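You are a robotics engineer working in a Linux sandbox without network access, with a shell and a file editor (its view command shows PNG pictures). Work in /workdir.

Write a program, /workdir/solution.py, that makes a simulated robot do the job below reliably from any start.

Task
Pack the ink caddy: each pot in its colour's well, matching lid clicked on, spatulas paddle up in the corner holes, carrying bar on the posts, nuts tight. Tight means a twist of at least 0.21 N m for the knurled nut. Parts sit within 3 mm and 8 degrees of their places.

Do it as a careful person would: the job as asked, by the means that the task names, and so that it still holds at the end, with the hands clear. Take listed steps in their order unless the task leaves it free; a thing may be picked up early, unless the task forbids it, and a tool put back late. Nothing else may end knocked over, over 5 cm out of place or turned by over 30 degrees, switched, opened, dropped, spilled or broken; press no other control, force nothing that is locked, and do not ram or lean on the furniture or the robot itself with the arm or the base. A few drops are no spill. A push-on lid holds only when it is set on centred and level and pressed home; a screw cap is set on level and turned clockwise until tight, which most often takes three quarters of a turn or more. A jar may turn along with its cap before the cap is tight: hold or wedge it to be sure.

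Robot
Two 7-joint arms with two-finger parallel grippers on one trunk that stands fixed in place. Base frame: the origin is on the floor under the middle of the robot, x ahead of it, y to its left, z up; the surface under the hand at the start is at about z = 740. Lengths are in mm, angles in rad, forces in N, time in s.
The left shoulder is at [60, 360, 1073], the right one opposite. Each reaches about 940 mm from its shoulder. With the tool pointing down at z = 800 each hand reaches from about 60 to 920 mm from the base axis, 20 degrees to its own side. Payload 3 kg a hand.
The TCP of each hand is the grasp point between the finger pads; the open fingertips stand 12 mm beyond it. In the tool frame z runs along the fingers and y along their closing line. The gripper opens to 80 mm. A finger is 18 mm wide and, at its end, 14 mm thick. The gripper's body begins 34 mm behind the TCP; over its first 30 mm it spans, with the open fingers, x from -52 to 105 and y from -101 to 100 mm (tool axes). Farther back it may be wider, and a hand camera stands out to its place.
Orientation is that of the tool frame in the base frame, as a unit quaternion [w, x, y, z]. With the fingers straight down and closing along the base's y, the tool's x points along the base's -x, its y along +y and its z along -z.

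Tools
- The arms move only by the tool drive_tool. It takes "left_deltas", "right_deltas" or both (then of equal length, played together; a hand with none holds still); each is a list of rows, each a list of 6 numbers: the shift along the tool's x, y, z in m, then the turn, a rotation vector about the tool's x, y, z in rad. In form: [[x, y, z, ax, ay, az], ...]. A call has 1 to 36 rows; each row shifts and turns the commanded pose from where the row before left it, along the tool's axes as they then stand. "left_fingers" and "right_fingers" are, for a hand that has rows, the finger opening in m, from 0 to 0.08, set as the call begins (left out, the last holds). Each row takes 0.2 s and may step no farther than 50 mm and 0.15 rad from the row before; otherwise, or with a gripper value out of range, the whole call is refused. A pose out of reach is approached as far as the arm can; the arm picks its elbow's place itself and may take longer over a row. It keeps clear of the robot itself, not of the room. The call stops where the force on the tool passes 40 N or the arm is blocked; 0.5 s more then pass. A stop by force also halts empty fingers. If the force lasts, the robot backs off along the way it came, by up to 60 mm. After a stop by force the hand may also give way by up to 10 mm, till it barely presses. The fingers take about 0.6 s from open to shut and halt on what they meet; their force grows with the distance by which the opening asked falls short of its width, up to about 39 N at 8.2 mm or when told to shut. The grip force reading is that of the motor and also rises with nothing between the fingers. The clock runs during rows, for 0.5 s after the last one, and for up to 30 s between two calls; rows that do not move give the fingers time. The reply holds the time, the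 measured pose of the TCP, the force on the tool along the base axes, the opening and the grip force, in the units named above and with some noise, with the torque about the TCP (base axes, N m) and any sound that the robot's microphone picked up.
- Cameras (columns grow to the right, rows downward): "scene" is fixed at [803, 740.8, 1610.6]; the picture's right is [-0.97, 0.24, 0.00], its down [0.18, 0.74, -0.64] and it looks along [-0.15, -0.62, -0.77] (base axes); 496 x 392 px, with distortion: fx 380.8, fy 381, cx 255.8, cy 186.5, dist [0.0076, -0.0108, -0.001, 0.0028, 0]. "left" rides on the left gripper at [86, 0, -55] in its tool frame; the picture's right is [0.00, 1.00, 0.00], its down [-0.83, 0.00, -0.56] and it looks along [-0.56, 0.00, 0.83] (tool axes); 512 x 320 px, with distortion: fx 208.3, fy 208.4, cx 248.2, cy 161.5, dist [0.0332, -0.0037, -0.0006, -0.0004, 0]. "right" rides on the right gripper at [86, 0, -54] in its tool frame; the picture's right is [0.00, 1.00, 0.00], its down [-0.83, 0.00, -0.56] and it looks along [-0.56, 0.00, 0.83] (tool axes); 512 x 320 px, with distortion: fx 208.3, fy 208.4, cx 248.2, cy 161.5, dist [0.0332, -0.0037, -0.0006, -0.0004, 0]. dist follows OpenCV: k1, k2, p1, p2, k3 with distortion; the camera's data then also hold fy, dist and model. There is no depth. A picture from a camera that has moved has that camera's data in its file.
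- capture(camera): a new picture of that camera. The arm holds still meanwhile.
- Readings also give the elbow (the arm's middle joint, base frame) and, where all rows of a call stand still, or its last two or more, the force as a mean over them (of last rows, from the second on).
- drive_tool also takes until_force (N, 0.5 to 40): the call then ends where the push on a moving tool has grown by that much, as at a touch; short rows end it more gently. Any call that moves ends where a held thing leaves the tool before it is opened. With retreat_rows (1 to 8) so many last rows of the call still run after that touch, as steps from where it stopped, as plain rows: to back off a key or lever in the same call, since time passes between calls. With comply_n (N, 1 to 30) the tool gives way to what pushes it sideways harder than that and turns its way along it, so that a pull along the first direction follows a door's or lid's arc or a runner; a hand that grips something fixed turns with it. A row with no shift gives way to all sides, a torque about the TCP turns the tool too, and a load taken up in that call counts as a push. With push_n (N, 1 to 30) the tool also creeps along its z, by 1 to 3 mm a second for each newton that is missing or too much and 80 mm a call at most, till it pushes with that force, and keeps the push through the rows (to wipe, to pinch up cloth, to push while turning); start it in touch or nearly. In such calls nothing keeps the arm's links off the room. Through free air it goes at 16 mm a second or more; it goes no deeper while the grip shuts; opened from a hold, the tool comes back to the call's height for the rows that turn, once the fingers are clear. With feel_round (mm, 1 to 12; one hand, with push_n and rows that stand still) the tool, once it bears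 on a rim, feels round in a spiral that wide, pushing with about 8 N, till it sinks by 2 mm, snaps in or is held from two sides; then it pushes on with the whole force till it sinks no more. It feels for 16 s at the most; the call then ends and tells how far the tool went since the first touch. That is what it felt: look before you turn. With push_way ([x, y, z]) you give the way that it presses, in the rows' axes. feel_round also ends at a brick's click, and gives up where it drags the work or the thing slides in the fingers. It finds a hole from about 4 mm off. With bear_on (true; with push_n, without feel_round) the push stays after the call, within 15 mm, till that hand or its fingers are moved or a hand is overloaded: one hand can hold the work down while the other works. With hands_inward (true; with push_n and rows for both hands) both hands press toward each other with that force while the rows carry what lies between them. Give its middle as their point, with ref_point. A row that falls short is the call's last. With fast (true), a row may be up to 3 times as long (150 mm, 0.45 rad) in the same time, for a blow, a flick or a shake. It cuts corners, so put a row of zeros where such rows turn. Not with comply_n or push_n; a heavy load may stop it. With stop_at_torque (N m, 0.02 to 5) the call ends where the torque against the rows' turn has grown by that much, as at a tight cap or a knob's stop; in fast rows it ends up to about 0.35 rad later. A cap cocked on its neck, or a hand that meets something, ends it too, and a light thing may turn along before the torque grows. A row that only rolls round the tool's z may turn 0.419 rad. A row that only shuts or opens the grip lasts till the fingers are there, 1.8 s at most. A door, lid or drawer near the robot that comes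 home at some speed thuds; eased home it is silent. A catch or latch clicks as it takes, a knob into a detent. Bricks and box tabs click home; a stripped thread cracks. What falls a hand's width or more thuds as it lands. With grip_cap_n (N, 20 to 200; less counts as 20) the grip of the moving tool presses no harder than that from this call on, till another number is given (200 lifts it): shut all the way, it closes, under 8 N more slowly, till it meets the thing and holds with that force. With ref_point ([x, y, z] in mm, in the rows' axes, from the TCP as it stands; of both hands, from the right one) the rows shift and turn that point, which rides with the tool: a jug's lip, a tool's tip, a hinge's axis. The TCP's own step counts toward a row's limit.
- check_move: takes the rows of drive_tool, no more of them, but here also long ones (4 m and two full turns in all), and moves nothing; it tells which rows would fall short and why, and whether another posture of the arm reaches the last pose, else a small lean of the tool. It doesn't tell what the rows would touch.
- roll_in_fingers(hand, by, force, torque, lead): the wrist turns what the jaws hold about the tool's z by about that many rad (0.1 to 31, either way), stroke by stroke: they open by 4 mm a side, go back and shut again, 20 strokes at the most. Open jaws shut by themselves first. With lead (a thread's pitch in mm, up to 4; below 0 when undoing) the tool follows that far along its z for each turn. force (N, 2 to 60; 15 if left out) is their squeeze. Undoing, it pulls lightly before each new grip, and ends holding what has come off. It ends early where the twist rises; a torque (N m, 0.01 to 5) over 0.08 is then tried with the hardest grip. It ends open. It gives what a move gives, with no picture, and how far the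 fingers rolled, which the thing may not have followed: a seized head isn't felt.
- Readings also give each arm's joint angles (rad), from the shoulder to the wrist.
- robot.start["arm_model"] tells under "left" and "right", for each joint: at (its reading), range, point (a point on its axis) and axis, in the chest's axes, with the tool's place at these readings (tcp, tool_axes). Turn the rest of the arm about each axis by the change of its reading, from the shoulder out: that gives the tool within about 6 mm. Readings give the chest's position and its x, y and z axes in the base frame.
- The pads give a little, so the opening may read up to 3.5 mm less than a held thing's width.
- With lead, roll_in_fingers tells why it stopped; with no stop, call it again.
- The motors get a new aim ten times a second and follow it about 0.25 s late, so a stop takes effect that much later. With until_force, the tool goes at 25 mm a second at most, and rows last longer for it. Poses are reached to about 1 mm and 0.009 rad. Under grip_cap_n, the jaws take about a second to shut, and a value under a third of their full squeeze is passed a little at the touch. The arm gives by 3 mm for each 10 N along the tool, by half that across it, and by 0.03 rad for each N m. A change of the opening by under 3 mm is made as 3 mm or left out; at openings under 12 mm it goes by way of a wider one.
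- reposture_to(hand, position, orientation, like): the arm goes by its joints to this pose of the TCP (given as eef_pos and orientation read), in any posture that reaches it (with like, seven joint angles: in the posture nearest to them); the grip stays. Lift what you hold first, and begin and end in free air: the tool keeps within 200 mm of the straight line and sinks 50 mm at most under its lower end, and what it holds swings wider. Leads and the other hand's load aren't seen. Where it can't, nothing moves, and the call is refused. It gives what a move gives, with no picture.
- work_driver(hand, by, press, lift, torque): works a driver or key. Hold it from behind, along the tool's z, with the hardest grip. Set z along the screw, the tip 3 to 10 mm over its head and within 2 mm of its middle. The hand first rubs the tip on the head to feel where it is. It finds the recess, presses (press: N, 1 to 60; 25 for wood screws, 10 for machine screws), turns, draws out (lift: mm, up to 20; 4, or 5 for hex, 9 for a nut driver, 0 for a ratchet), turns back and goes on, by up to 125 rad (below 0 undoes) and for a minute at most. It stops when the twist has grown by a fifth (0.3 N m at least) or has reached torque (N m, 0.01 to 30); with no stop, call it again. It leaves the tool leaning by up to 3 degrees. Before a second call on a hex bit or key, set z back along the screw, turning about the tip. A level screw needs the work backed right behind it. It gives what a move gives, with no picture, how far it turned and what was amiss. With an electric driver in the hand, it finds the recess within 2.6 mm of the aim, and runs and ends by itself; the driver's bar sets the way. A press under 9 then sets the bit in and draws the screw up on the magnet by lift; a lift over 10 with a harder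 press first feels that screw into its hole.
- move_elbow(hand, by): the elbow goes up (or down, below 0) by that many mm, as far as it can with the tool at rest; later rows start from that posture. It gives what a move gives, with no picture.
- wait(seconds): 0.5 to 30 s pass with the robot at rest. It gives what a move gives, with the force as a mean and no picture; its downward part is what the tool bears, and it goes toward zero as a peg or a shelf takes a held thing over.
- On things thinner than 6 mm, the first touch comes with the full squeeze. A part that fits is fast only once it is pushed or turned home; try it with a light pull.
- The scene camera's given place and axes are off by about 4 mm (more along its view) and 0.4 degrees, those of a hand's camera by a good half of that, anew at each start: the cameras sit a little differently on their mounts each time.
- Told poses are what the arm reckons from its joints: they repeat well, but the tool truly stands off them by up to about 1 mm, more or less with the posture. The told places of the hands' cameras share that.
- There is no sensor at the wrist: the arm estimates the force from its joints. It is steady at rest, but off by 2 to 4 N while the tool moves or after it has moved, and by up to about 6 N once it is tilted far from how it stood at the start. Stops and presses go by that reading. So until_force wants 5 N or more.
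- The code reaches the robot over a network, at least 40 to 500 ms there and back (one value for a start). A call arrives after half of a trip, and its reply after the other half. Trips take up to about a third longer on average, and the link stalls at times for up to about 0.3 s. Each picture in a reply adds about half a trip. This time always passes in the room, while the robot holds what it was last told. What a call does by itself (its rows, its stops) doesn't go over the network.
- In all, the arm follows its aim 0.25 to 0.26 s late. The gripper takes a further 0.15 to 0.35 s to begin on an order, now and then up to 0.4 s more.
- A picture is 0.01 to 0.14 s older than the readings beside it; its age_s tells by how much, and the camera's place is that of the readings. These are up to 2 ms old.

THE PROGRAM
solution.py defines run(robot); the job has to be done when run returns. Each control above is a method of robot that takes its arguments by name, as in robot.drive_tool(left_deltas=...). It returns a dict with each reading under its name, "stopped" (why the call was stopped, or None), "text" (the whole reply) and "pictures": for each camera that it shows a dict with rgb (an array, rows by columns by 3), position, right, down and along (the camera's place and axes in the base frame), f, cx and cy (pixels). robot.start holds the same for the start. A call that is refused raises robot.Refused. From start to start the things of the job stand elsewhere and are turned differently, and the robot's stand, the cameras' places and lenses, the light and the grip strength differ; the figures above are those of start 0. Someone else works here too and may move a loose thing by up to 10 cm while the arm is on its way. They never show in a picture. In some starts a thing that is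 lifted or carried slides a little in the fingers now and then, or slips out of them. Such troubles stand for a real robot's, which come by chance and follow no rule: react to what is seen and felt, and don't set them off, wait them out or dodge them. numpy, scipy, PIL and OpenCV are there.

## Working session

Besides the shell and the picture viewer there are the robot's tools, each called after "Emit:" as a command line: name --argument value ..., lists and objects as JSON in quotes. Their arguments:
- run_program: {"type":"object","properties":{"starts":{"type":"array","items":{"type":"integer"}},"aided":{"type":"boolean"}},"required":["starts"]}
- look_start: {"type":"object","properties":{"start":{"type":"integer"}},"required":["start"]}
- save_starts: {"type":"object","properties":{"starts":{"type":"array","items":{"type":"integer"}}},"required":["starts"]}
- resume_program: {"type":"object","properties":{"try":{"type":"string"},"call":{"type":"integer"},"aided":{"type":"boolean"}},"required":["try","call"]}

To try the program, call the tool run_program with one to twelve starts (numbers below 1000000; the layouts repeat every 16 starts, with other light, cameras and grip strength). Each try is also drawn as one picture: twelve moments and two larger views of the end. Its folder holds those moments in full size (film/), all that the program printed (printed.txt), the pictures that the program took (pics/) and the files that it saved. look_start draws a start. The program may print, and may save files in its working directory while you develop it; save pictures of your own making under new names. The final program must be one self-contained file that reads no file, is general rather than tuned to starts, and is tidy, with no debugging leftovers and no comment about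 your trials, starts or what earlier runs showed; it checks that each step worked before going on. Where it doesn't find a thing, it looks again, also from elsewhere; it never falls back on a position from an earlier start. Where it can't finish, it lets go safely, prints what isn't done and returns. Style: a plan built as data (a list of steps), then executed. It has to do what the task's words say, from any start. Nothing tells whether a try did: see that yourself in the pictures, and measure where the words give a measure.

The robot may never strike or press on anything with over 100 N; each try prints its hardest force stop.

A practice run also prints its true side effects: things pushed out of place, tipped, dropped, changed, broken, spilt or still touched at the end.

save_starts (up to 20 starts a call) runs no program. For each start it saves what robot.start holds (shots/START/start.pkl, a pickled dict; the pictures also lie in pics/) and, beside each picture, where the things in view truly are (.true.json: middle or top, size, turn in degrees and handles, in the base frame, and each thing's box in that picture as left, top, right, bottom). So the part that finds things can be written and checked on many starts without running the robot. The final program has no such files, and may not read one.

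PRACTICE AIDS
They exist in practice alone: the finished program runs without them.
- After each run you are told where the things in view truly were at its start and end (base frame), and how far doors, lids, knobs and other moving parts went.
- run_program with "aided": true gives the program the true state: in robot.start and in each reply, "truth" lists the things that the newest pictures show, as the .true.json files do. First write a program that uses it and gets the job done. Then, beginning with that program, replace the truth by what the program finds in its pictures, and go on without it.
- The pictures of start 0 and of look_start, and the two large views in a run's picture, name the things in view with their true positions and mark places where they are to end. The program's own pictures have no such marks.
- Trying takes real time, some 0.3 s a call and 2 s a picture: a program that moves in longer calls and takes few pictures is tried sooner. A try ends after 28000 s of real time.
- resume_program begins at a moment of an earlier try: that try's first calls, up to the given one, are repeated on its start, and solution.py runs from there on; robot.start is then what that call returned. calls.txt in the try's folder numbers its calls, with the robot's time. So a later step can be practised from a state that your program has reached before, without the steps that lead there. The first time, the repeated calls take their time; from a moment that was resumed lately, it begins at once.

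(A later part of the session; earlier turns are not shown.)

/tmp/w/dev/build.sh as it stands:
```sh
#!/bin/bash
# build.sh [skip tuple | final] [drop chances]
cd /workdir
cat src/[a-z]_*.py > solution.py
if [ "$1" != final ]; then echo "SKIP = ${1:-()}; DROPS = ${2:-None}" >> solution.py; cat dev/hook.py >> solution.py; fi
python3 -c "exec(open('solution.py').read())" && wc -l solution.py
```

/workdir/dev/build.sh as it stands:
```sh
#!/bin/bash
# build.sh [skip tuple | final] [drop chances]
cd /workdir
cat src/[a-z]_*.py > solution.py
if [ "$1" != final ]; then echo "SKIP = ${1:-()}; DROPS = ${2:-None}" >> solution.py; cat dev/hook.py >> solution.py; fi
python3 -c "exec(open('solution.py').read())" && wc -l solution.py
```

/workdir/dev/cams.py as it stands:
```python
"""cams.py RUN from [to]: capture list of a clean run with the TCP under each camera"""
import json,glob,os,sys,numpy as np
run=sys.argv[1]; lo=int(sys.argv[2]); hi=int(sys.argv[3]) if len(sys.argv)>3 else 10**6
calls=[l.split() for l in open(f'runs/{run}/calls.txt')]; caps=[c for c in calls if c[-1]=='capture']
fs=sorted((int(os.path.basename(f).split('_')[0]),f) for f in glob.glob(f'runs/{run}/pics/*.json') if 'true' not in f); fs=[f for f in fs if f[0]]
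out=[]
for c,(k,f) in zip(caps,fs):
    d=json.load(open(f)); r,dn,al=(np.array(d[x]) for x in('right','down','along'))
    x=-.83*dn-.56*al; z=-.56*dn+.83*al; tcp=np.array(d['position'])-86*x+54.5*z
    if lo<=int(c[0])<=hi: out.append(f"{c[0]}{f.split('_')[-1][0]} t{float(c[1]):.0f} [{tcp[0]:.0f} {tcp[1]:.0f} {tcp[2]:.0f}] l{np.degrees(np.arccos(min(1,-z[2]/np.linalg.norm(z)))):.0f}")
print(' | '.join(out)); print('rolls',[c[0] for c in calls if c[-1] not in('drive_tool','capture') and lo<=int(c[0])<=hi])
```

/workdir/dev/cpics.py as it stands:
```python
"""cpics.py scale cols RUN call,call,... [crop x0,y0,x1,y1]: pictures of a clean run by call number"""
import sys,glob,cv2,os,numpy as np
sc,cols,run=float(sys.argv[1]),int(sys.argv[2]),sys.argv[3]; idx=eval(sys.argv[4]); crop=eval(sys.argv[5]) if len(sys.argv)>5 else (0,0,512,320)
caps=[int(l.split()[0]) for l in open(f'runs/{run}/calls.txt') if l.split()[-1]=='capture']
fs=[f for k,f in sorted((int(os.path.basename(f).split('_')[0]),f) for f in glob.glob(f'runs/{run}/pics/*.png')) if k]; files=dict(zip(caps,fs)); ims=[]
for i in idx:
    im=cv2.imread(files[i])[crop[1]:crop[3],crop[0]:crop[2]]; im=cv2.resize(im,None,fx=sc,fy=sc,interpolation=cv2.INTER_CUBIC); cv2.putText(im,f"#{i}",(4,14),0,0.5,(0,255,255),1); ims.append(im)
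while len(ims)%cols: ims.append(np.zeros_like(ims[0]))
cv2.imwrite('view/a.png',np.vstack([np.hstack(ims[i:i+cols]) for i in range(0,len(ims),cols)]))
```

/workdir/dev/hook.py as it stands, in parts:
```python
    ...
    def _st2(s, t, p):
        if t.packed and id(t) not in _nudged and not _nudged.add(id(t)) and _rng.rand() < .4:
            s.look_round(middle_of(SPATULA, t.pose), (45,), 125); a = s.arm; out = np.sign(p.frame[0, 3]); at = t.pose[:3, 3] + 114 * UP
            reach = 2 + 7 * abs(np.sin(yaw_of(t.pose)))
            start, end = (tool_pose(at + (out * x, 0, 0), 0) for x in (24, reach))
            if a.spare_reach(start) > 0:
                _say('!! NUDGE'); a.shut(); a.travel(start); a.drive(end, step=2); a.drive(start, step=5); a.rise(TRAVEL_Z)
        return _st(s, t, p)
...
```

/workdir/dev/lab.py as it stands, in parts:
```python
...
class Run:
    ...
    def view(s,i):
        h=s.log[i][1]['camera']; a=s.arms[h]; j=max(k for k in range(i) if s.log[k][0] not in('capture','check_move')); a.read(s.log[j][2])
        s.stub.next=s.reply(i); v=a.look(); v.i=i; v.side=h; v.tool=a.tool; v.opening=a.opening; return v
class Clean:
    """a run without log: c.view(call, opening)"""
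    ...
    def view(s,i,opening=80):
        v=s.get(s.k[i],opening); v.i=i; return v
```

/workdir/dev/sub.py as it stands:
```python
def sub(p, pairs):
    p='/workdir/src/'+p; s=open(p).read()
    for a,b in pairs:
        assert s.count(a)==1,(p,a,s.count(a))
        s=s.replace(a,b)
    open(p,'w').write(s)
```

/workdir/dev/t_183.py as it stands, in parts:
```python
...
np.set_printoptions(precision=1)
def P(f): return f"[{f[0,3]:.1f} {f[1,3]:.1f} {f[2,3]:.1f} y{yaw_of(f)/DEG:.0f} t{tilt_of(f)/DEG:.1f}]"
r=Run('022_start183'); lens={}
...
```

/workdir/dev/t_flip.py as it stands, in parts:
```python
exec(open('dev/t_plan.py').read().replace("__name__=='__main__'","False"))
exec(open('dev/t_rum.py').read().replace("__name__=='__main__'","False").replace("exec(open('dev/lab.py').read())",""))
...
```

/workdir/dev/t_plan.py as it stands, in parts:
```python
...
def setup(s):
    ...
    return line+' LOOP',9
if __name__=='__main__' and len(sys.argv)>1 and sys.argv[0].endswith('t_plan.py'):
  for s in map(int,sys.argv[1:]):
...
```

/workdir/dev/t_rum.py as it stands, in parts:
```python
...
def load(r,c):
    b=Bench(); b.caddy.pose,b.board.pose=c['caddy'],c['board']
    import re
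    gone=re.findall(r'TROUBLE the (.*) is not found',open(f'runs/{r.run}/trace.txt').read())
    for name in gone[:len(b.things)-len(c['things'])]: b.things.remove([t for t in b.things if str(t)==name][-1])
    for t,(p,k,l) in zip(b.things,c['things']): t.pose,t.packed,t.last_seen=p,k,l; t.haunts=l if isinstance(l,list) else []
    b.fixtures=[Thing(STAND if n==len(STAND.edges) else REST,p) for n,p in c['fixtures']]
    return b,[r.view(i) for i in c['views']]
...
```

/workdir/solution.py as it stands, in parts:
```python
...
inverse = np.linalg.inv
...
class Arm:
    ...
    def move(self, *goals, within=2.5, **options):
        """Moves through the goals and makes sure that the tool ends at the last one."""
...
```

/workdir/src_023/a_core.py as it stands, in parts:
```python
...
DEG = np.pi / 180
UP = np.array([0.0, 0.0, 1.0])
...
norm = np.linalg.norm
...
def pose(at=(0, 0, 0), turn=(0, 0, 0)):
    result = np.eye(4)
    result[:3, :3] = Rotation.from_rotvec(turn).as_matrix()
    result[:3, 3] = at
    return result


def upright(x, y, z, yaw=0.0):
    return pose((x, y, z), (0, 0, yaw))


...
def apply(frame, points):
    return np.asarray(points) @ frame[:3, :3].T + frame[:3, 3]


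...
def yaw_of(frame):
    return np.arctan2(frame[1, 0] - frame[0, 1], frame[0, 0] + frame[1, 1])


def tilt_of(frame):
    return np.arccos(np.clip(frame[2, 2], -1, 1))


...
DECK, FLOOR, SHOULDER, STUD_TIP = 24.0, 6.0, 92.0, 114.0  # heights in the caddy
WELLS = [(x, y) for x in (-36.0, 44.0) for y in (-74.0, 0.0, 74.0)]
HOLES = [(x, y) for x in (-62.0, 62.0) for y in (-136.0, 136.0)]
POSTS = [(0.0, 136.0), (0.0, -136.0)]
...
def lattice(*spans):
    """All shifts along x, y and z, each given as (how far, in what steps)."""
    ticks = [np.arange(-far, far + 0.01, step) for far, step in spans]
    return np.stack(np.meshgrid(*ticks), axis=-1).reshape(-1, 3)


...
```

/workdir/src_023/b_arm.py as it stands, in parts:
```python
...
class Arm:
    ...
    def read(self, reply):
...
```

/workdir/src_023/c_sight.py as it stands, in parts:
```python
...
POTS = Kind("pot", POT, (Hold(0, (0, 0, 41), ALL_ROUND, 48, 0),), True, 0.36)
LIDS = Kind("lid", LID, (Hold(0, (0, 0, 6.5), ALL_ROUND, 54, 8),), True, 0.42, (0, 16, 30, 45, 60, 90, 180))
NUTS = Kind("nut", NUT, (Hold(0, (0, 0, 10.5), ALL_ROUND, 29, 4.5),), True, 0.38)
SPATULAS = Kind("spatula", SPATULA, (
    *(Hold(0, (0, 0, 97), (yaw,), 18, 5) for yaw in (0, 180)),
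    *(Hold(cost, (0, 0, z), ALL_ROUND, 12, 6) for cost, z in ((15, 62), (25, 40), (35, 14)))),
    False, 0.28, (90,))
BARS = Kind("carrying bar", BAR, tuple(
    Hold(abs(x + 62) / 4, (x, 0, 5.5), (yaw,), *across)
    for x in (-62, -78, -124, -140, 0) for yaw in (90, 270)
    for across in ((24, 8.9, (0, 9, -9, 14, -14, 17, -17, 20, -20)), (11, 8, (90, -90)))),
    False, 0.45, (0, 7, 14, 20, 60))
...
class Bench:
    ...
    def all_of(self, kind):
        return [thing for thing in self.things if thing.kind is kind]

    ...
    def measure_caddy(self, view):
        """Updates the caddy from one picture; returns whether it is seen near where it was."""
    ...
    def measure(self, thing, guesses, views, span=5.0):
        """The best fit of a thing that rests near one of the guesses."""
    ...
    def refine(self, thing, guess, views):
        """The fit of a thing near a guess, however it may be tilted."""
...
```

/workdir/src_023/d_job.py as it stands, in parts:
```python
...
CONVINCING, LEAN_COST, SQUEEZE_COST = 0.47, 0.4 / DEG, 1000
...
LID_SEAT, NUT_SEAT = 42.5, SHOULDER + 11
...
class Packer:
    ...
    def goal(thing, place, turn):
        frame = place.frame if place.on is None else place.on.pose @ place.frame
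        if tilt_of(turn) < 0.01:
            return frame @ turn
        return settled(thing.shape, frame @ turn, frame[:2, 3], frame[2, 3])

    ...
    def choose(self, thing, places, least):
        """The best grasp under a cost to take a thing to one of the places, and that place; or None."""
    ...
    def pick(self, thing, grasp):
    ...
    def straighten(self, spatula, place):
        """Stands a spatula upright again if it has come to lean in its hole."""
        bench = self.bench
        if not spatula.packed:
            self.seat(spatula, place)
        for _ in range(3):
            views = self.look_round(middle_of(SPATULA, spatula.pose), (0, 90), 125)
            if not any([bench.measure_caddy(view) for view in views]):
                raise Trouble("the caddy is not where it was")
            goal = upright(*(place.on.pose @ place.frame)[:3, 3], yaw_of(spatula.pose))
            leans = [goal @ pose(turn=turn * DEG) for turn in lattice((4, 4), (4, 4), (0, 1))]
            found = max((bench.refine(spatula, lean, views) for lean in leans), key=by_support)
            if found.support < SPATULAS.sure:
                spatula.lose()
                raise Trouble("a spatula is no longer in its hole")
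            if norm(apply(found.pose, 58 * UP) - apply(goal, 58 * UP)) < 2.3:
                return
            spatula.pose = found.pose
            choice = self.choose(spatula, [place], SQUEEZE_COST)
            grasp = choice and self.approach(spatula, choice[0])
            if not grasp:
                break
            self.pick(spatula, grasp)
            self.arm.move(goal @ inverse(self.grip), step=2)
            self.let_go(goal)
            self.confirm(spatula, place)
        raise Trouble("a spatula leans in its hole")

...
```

View /workdir/view/a.png

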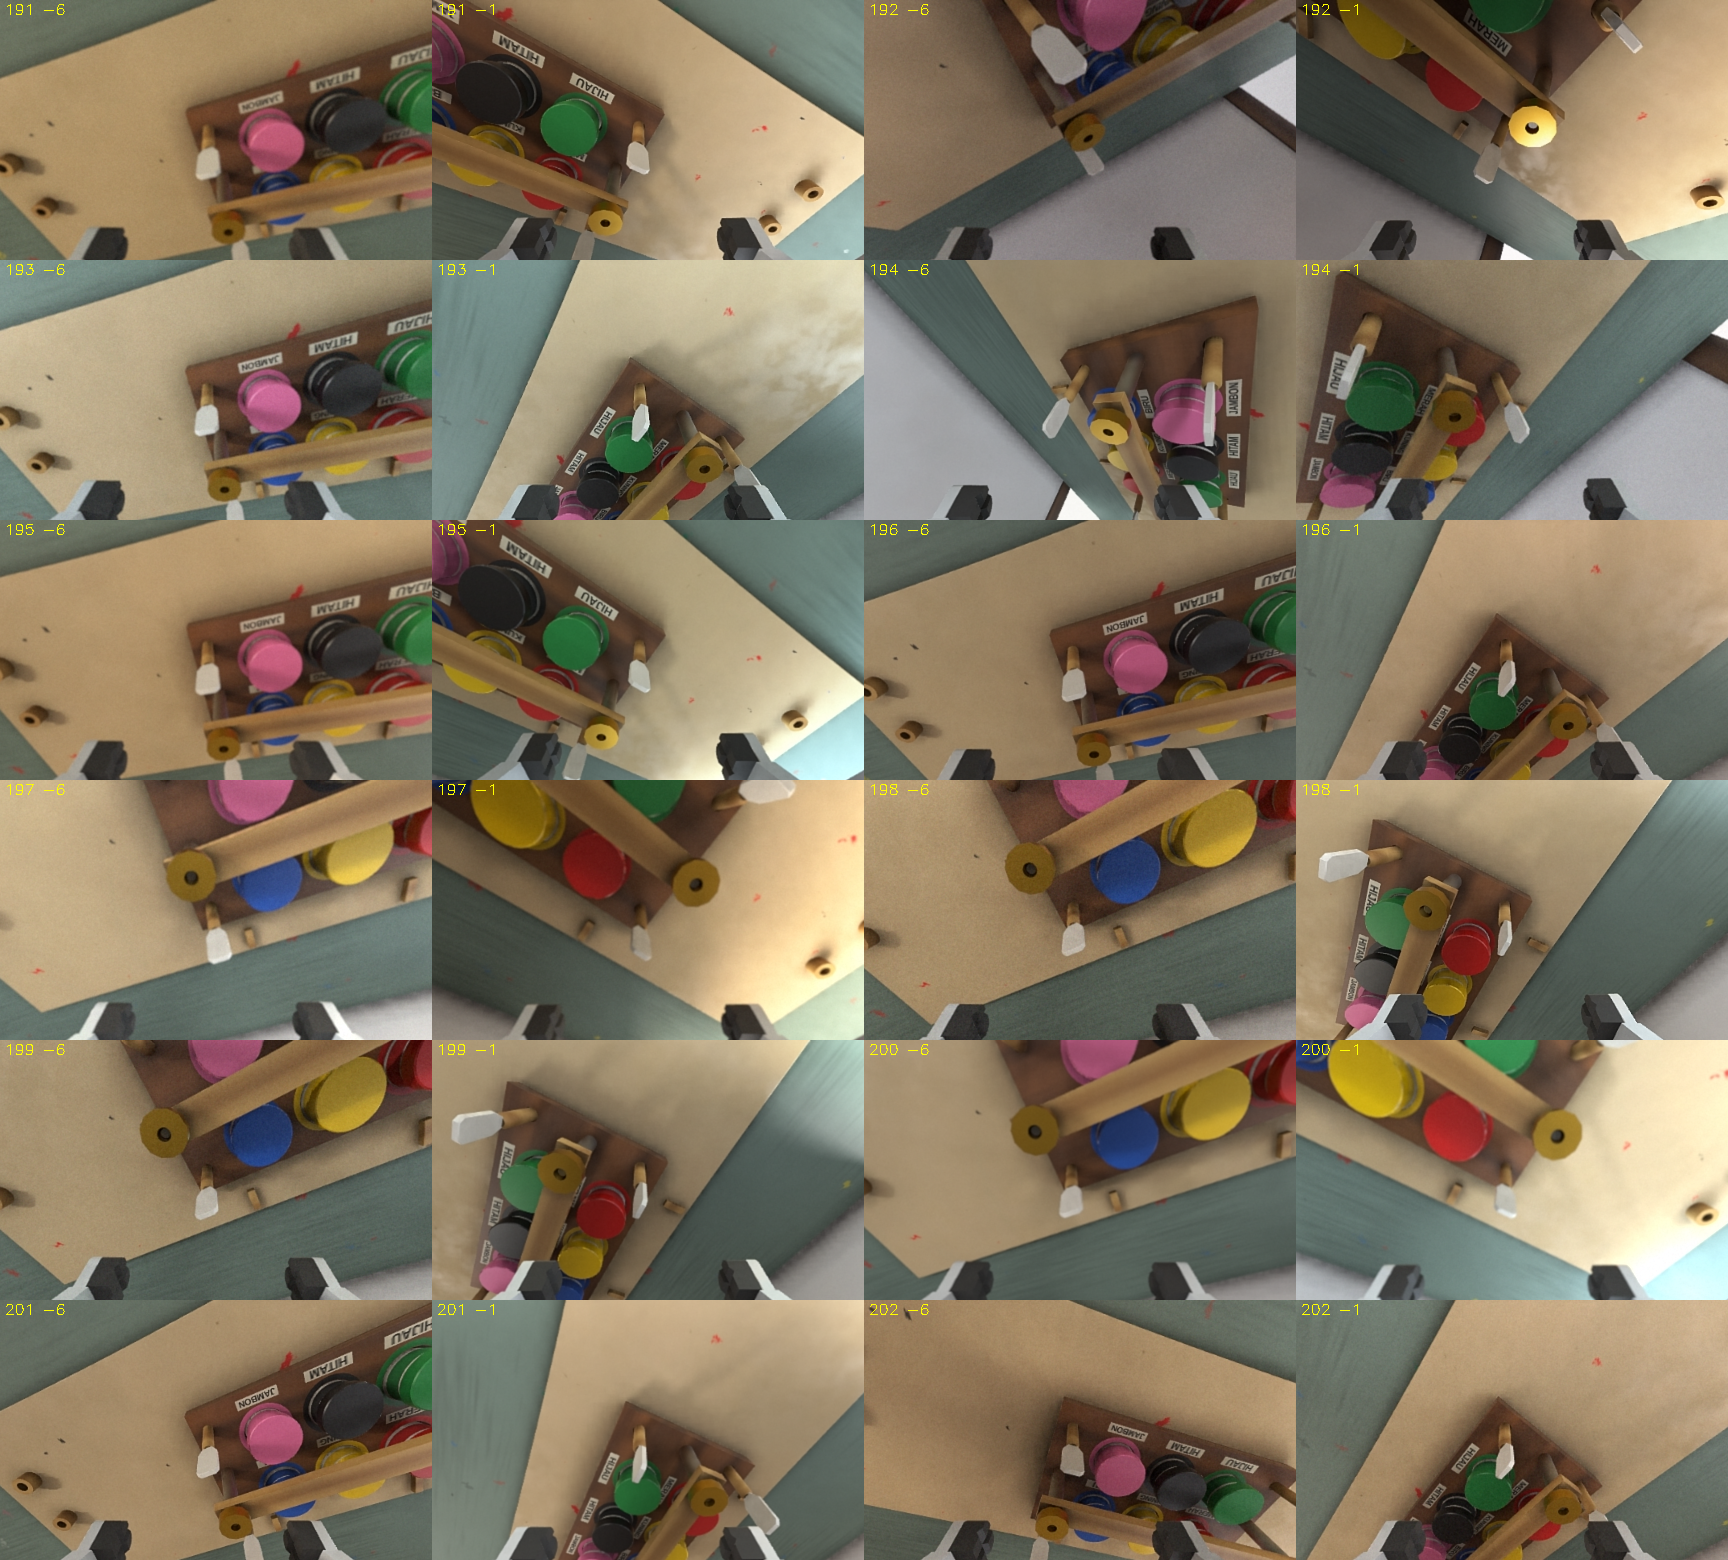

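```bash
cd /workdir && for s in 191 192 193 194 195 196 197 198 199 200 201 202; do echo -n "$s: "; python3 dev/cams.py 023_start$s 32 | head -1 | tr '|' '\n' | awk '{z=$5; gsub(/\]/,"",z); if (z>960 && z<985) printf "%s(prev %s) ", $1, p; if (z>=985) h++; p=$0} END {print " | hunt pics", h+0}'; done
python3 - <<'E'
import json,glob,os,numpy as np
run='023_start196'
calls=[l.split() for l in open(f'runs/{run}/calls.txt')]; caps=[c for c in calls if c[-1]=='capture']
fs=sorted((int(os.path.basename(f).split('_')[0]),f) for f in glob.glob(f'runs/{run}/pics/*.json') if 'true' not in f); fs=[f for f in fs if f[0]]
for c,(k,f) in zip(caps,fs):
    if 281<=int(c[0])<=310:
        r=json.load(open(f))['right']; print(c[0],np.round(r,3),round(np.degrees(np.arctan2(r[1],r[0])),1))
E
python3 dev/cpics.py 1 3 023_start196 "281,288,293,310,312,330"
```

```text
191: 88l(prev  78l t179 [481 280 860] l0 )  | hunt pics 3
192: 58l(prev  48l t116 [616 425 859] l0 ) 125l(prev  118l t258 [630 337 859] l0 )  | hunt pics 6
193: 385l(prev  375l t988 [461 -15 821] l0 )  | hunt pics 3
194:  | hunt pics 0
195: 137l(prev  128l t278 [731 433 860] l0 ) 371l(prev  361l t763 [446 123 821] l0 ) 396l(prev  386l t815 [447 122 821] l0 ) 421l(prev  411l t868 [513 104 834] l0 )  | hunt pics 12
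196:  | hunt pics 9
197:  | hunt pics 3
198:  | hunt pics 3
199:  | hunt pics 3
200:  | hunt pics 0
201: 314l(prev  305l t732 [693 403 920] l0 )  | hunt pics 9
202:  | hunt pics 0
281 [-0.018  1.    -0.001] 91.0
288 [0.011 1.    0.004] 89.4
293 [ 0.002  1.    -0.004] 89.9
295 [0.027 1.    0.008] 88.4
302 [-0.006  1.    -0.   ] 90.3
307 [-0.005  1.     0.005] 90.3
310 [-0.071  0.998 -0.001] 94.1
```

View /workdir/view/a.png

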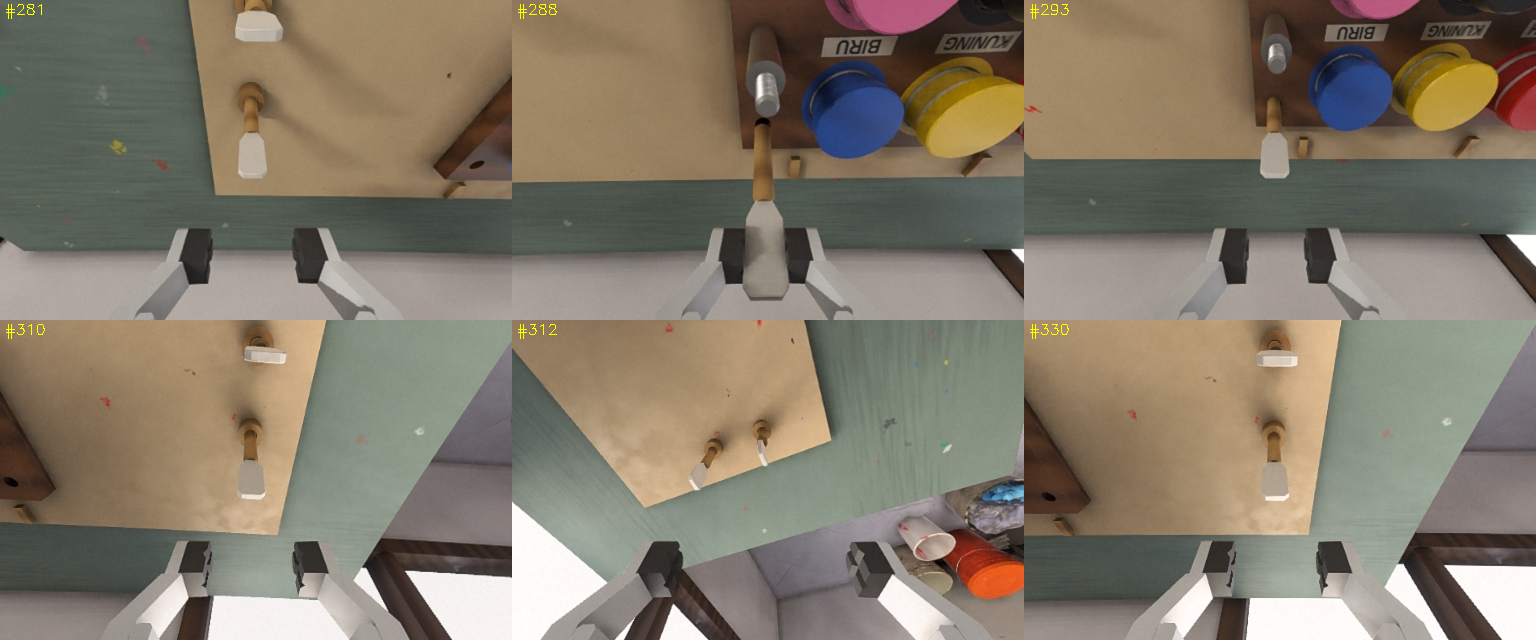

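```bash
cd /workdir && python3 dev/cams.py 023_start196 330; for s in 191 192 193; do echo $s; python3 dev/cams.py 023_start$s 32 | head -1 | tr '|' '\n' | awk '{z=$5; gsub(/\]/,"",z); a[NR]=$0; if (z>960 && z<985) k[NR]=1} END {for (i in k) {for (j=i-1;j<=i+9;j++) printf "%s|", a[j]; print ""}}'; done
```

```text
330l t697 [741 506 921] l0 | 337l t709 [815 245 892] l0 | 342l t717 [813 246 926] l1 | 344l t720 [668 507 920] l0 | 351l t731 [690 245 891] l0 | 356l t739 [691 246 926] l0 | 359l t747 [456 171 821] l0 | 366l t759 [751 172 894] l0 | 371l t767 [751 171 925] l1 | 374l t773 [601 186 833] l0 | 381l t785 [752 244 895] l0 | 402l t997 [750 247 940] l0 | 405l t1004 [582 43 833] l0 | 412l t1015 [751 -26 894] l0 | 433l t1217 [750 -26 940] l0 | 436r t1228 [719 -70 939] l35 | 438r t1232 [719 -68 942] l35 | 440r t1237 [815 -27 923] l18 | 447r t1249 [815 -26 924] l16 | 449r t1253 [719 -68 942] l36 | 451r t1256 [719 -70 941] l36 | 453r t1259 [690 -25 940] l6 | 455r t1262 [690 -25 941] l6 | 458l t1271 [773 252 943] l15 | 460l t1274 [772 252 943] l16 | 462l t1279 [690 246 941] l6 | 464l t1282 [691 245 943] l6
rolls ['384', '386', '388', '390', '392', '394', '396', '398', '415', '417', '419', '421', '423', '425', '427', '429']
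191
 78l t179 [481 280 860] l0 | 88l t196 [652 59 978] l6 | 90l t199 [415 198 992] l6 | 92l t203 [415 197 993] l6 | 94l t207 [414 197 993] l6 | 96l t214 [433 228 913] l6 | 98l t218 [434 228 913] l6 | 100l t222 [434 230 913] l6 | 103l t228 [433 230 848] l0 | 110l t242 [696 60 831] l1 | 115l t251 [696 60 866] l0 |
192
 48l t116 [616 425 859] l0 | 58l t133 [737 115 977] l2 | 60l t136 [538 267 993] l6 | 62l t140 [539 265 993] l6 | 64l t144 [537 266 993] l6 | 66l t151 [527 326 913] l6 | 68l t155 [528 328 913] l6 | 70l t158 [527 328 913] l6 | 73l t165 [527 327 848] l0 | 80l t179 [715 37 829] l0 | 85l t187 [715 37 865] l0 |
 118l t258 [630 337 859] l0 | 125l t270 [738 115 976] l2 | 128l t276 [632 336 860] l0 | 130l t279 [631 337 993] l6 | 132l t283 [631 336 993] l6 | 134l t287 [630 336 993] l6 | 136l t294 [684 303 913] l5 | 138l t298 [684 306 913] l6 | 140l t301 [684 306 914] l6 | 143l t308 [683 305 859] l0 | 150l t323 [794 111 830] l0 |
193
 375l t988 [461 -15 821] l0 | 385l t1007 [701 110 977] l6 | 387l t1010 [512 -58 993] l6 | 389l t1014 [511 -59 993] l6 | 391l t1018 [511 -58 993] l6 | 393l t1024 [474 -25 914] l6 | 395l t1028 [475 -25 914] l6 | 397l t1032 [476 -24 914] l6 | 400l t1040 [474 -23 822] l0 | 407l t1053 [701 -25 895] l0 | 426l t1260 [701 -26 940] l0 |
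```

```bash
cd /workdir && python3 dev/cpics.py 1 4 023_start196 "302,307,412,433,436,438,440,447,449,451,453,455"; cp view/a.png view/b.png
python3 - <<'E'
import sys,glob,cv2,os,numpy as np
ims=[]
for s,idx in ((191,(78,96,103)),(192,(48,66,73)),(192,(118,128,143)),(193,(375,393,400)),(195,(128,145,152)),(195,(361,379,404)),(195,(411,429,436)),(201,(305,316,334))):
    run=f'023_start{s}'
    caps=[int(l.split()[0]) for l in open(f'runs/{run}/calls.txt') if l.split()[-1]=='capture']
    fs=[f for k,f in sorted((int(os.path.basename(f).split('_')[0]),f) for f in glob.glob(f'runs/{run}/pics/*.png')) if k]; files=dict(zip(caps,fs))
    for i in idx:
        im=cv2.imread(files[i])[30:280,116:396].copy(); cv2.putText(im,f"{s} #{i}",(4,14),0,0.5,(0,255,255),1); ims.append(im)
cv2.imwrite('view/a.png',np.vstack([np.hstack(ims[i:i+6]) for i in range(0,len(ims),6)]))
E
```

```text
(no output)
```

View /workdir/view/b.png

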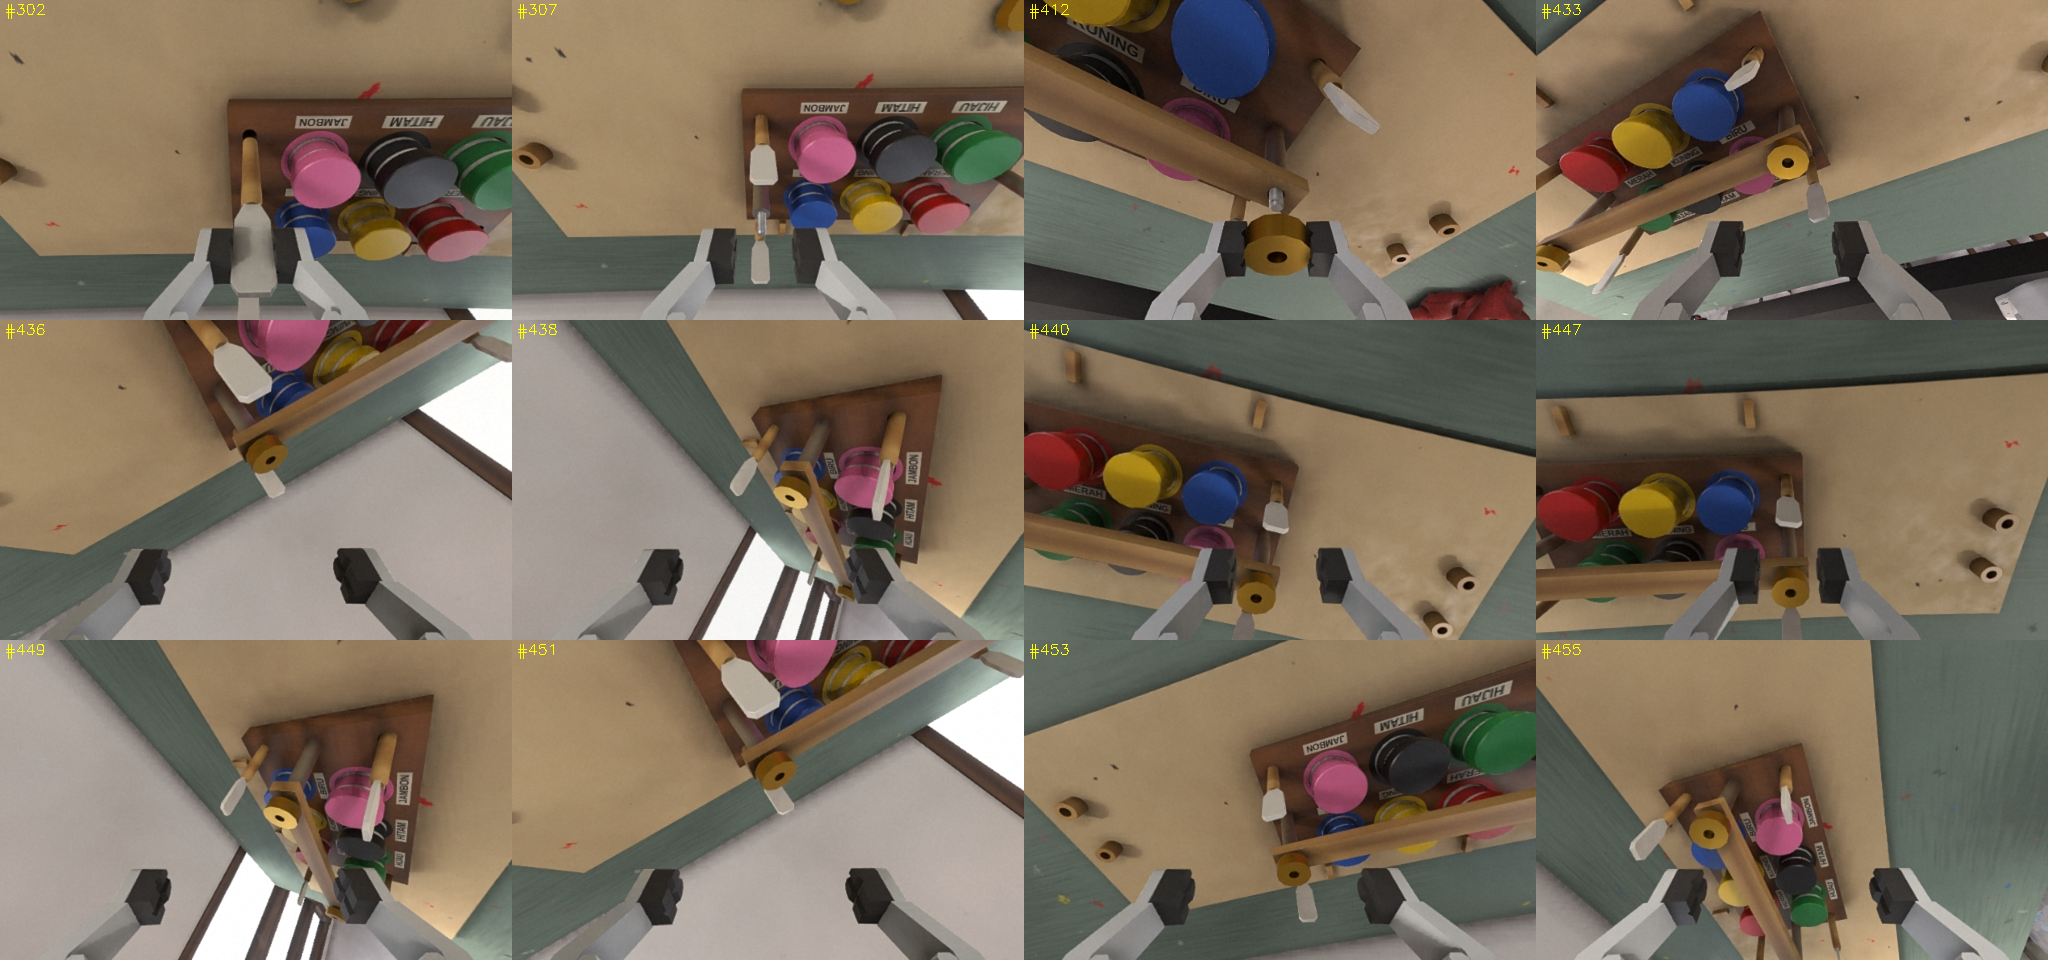

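View /workdir/view/a.png

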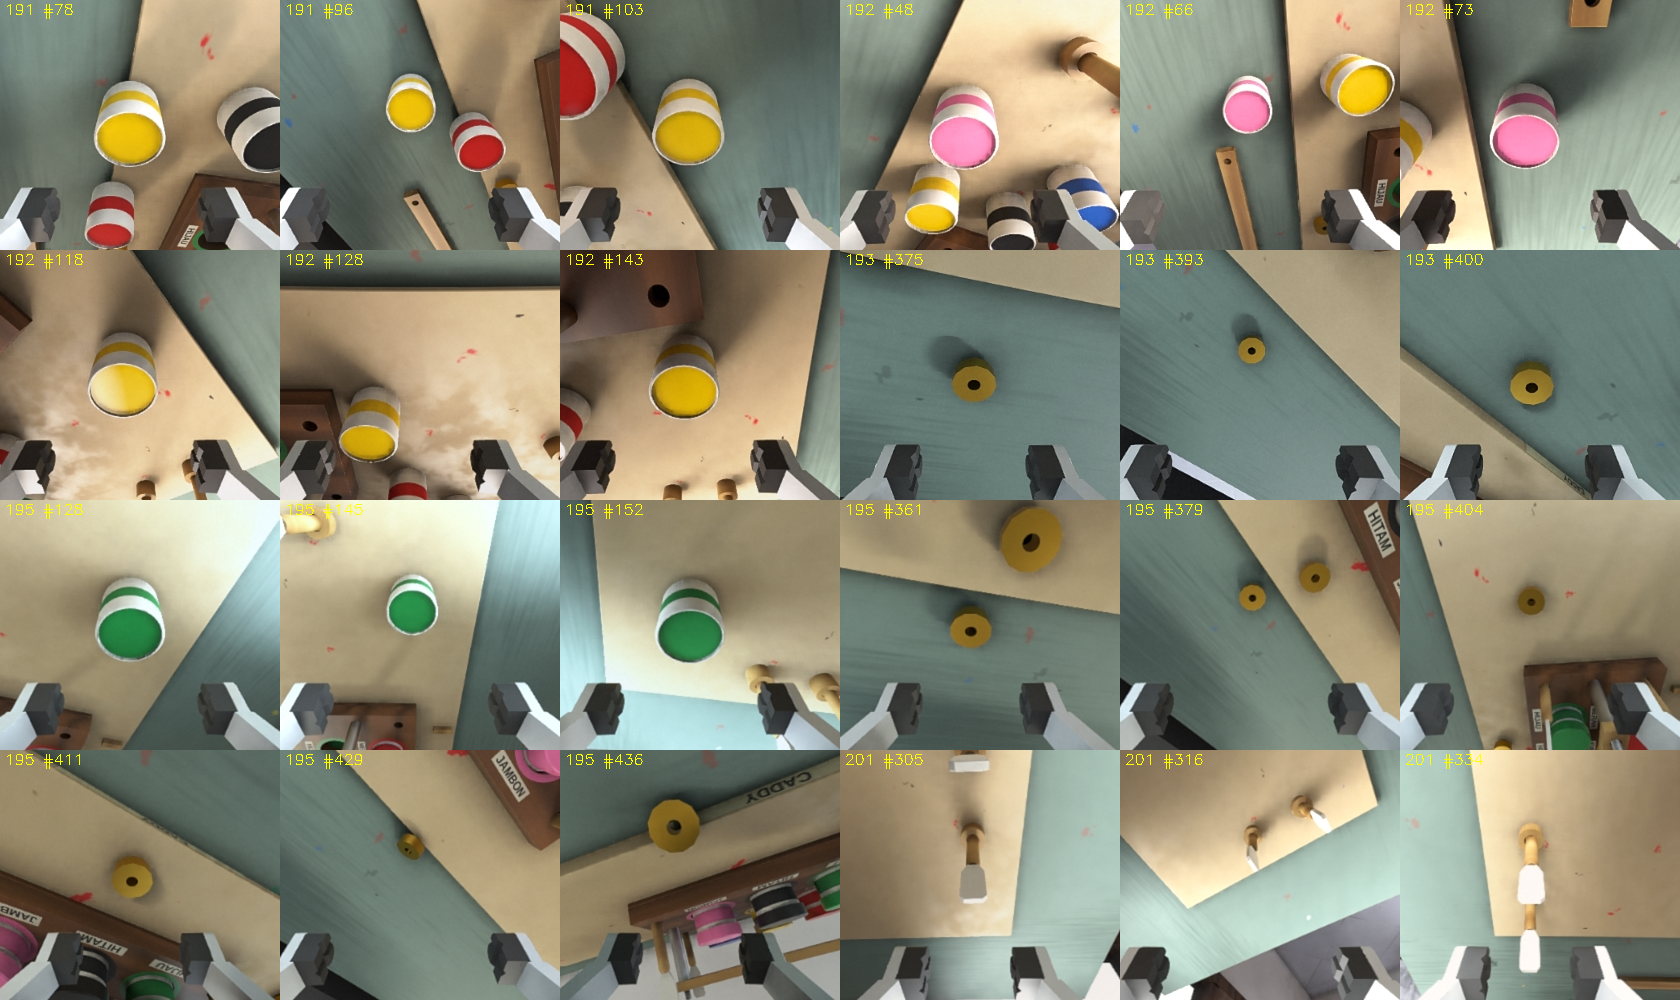

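```bash
cd /workdir && python3 - <<'E'
import json,glob,os,numpy as np
run='023_start196'
calls=[l.split() for l in open(f'runs/{run}/calls.txt')]; caps=[c for c in calls if c[-1]=='capture']
fs=sorted((int(os.path.basename(f).split('_')[0]),f) for f in glob.glob(f'runs/{run}/pics/*.json') if 'true' not in f); fs=[f for f in fs if f[0]]
for c,(k,f) in zip(caps,fs):
    if int(c[0]) in (440,447):
        r=json.load(open(f))['right']; print(c[0],np.round(r,3),round(np.degrees(np.arctan2(r[1],r[0])),1))
E
cat > dev/t_196.py <<'E'
exec(open('dev/t_plan.py').read().replace("__name__=='__main__'","False"))
np.set_printoptions(precision=1)
def P(f): return f"[{f[0,3]:.1f} {f[1,3]:.1f} {f[2,3]:.1f} y{yaw_of(f)/DEG:.0f} t{tilt_of(f)/DEG:.1f}]"
c=Clean('023_start196'); p=setup(196%16); b=p.bench; b.caddy.pose=c.caddy['right']; cad=b.caddy.pose
for t,h in zip(b.all_of(SPATULAS),HOLES): t.pose=cad@pose((*h,FLOOR)); t.packed=True
for t,h in zip(b.all_of(NUTS),POSTS): t.pose=cad@pose((*h,NUT_SEAT)); t.packed=True
t=b.all_of(BARS)[0]; t.pose=cad@pose((0,0,SHOULDER)); t.packed=True
for t,l,h in zip(b.all_of(POTS),b.all_of(LIDS),WELLS): t.pose=cad@pose((*h,FLOOR)); l.pose=t.pose@pose(LID_SEAT*UP); t.packed=l.packed=True
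sp=b.all_of(SPATULAS)[2]; print(P(sp.pose))
for calls in ((436,438),(449,451),(440,),(447,)):
    vs=[c.view(i) for i in calls]; [b.measure_caddy(v) for v in vs]; goal=b.caddy.pose@pose((*HOLES[2],FLOOR))
    fs=sorted((b.refine(sp,goal@pose(turn=t*DEG),vs) for t in lattice((4,4),(4,4),(0,1))),key=by_support,reverse=True)
    print(calls,*[f"{P(f.pose)} d{norm(apply(f.pose,58*UP)-apply(goal,58*UP)):.1f} s{f.support:.2f} n{f.count} |" for f in fs[:4]])
    if len(calls)==1:
        for y in (-20,-10,0,10,20): f=b.measure(sp,[goal@upright(0,0,0,y*DEG)],vs,7.5); print('   ',y,P(f.pose),round(f.support,2))
E
python3 dev/t_196.py
```

```text
440 [ 0.228 -0.973 -0.036] -76.8
447 [-0.046 -0.999 -0.003] -92.7
[814.4 -25.8 758.0 y0 t0.0]
(436, 438) [818.3 -22.7 758.5 y13 t2.8] d2.4 s0.61 n184 | [815.0 -25.4 759.6 y12 t0.8] d1.4 s0.59 n173 | [816.9 -23.7 758.7 y13 t1.8] d1.9 s0.59 n175 | [815.0 -25.4 759.0 y12 t0.7] d1.0 s0.59 n173 |
(449, 451) [813.9 -26.3 758.8 y-13 t1.5] d1.3 s0.70 n182 | [818.1 -22.7 758.9 y-13 t4.3] d1.7 s0.69 n182 | [812.0 -27.4 759.5 y1 t1.0] d1.9 s0.60 n190 | [810.5 -28.5 759.1 y1 t2.0] d2.2 s0.60 n190 |
(440,) [817.8 -25.9 758.9 y3 t4.2] d0.9 s0.64 n98 | [817.8 -26.3 753.9 y4 t5.5] d4.6 s0.53 n94 | [815.5 -26.7 753.7 y8 t4.2] d5.0 s0.53 n94 | [811.9 -27.2 762.1 y-2 t1.6] d4.0 s-0.82 n100 |
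    -20 [812.7 -26.7 758.1 y-1 t0.1] 0.73
    -10 [812.7 -26.6 758.1 y-1 t0.1] 0.73
    0 [812.6 -26.7 758.1 y-0 t0.1] 0.73
    10 [812.6 -26.7 758.1 y-0 t0.1] 0.73
    20 [812.3 -26.7 758.1 y2 t0.1] 0.72
(447,) [811.4 -27.0 756.3 y-10 t0.3] d3.0 s0.76 n96 | [811.5 -26.8 754.9 y-10 t0.2] d4.1 s0.73 n96 | [817.8 -27.1 759.1 y-7 t3.9] d1.2 s0.66 n98 | [817.5 -27.2 754.2 y-5 t5.2] d4.5 s0.56 n94 |
    -20 [813.1 -27.1 758.2 y-11 t0.0] 0.76
    -10 [813.0 -27.1 758.2 y-11 t0.0] 0.76
    0 [813.0 -27.1 758.2 y-10 t0.0] 0.76
    10 [812.9 -27.1 758.1 y-9 t0.1] 0.75
    20 [812.5 -27.1 758.2 y-4 t0.0] 0.67
```

```bash
cd /workdir && python3 - <<'E'
exec(open('/workdir/dev/sub.py').read())
sub('d_job.py',[('''        """Stands a spatula upright again if it has come to lean in its hole."""
''','''        """Stands a spatula upright again if it has come to lean in its hole, without twisting it."""
'''),('''            spatula.pose = found.pose
            choice = self.choose(spatula, [place], SQUEEZE_COST)
''','''            spatula.pose = found.pose @ upright(0, 0, 0, yaw_of(goal) - yaw_of(found.pose))
            choice = self.choose(spatula, [place], SQUEEZE_COST)
'''),('''            self.pick(spatula, grasp)
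            self.arm.move(goal @ inverse(self.grip), step=2)
''','''            self.pick(spatula, grasp)
            goal = upright(*goal[:3, 3], yaw_of(spatula.pose))
            self.arm.move(goal @ inverse(self.grip), step=2)
''')])
E
dev/build.sh final; awk 'length>110' solution.py | wc -l; diff -r src src_023; grep -n "open(\|pickle\|truth\|SKIP\|DROPS" solution.py; python3 -m pyflakes solution.py 2>&1 | head -3
```

```text
1839 solution.py
0
diff -r src/d_job.py src_023/d_job.py
610c610
<         """Stands a spatula upright again if it has come to lean in its hole, without twisting it."""
---
>         """Stands a spatula upright again if it has come to lean in its hole."""
626c626
<             spatula.pose = found.pose @ upright(0, 0, 0, yaw_of(goal) - yaw_of(found.pose))
---
>             spatula.pose = found.pose
632d631
<             goal = upright(*goal[:3, 3], yaw_of(spatula.pose))
python3.13: No module named pyflakes
```

```bash
cd /workdir && sed -i 's/_rng.rand() < .4:/_rng.rand() < .7:/' dev/hook.py && dev/build.sh "()" "{'none':0}"
```

```text
1979 solution.py
```

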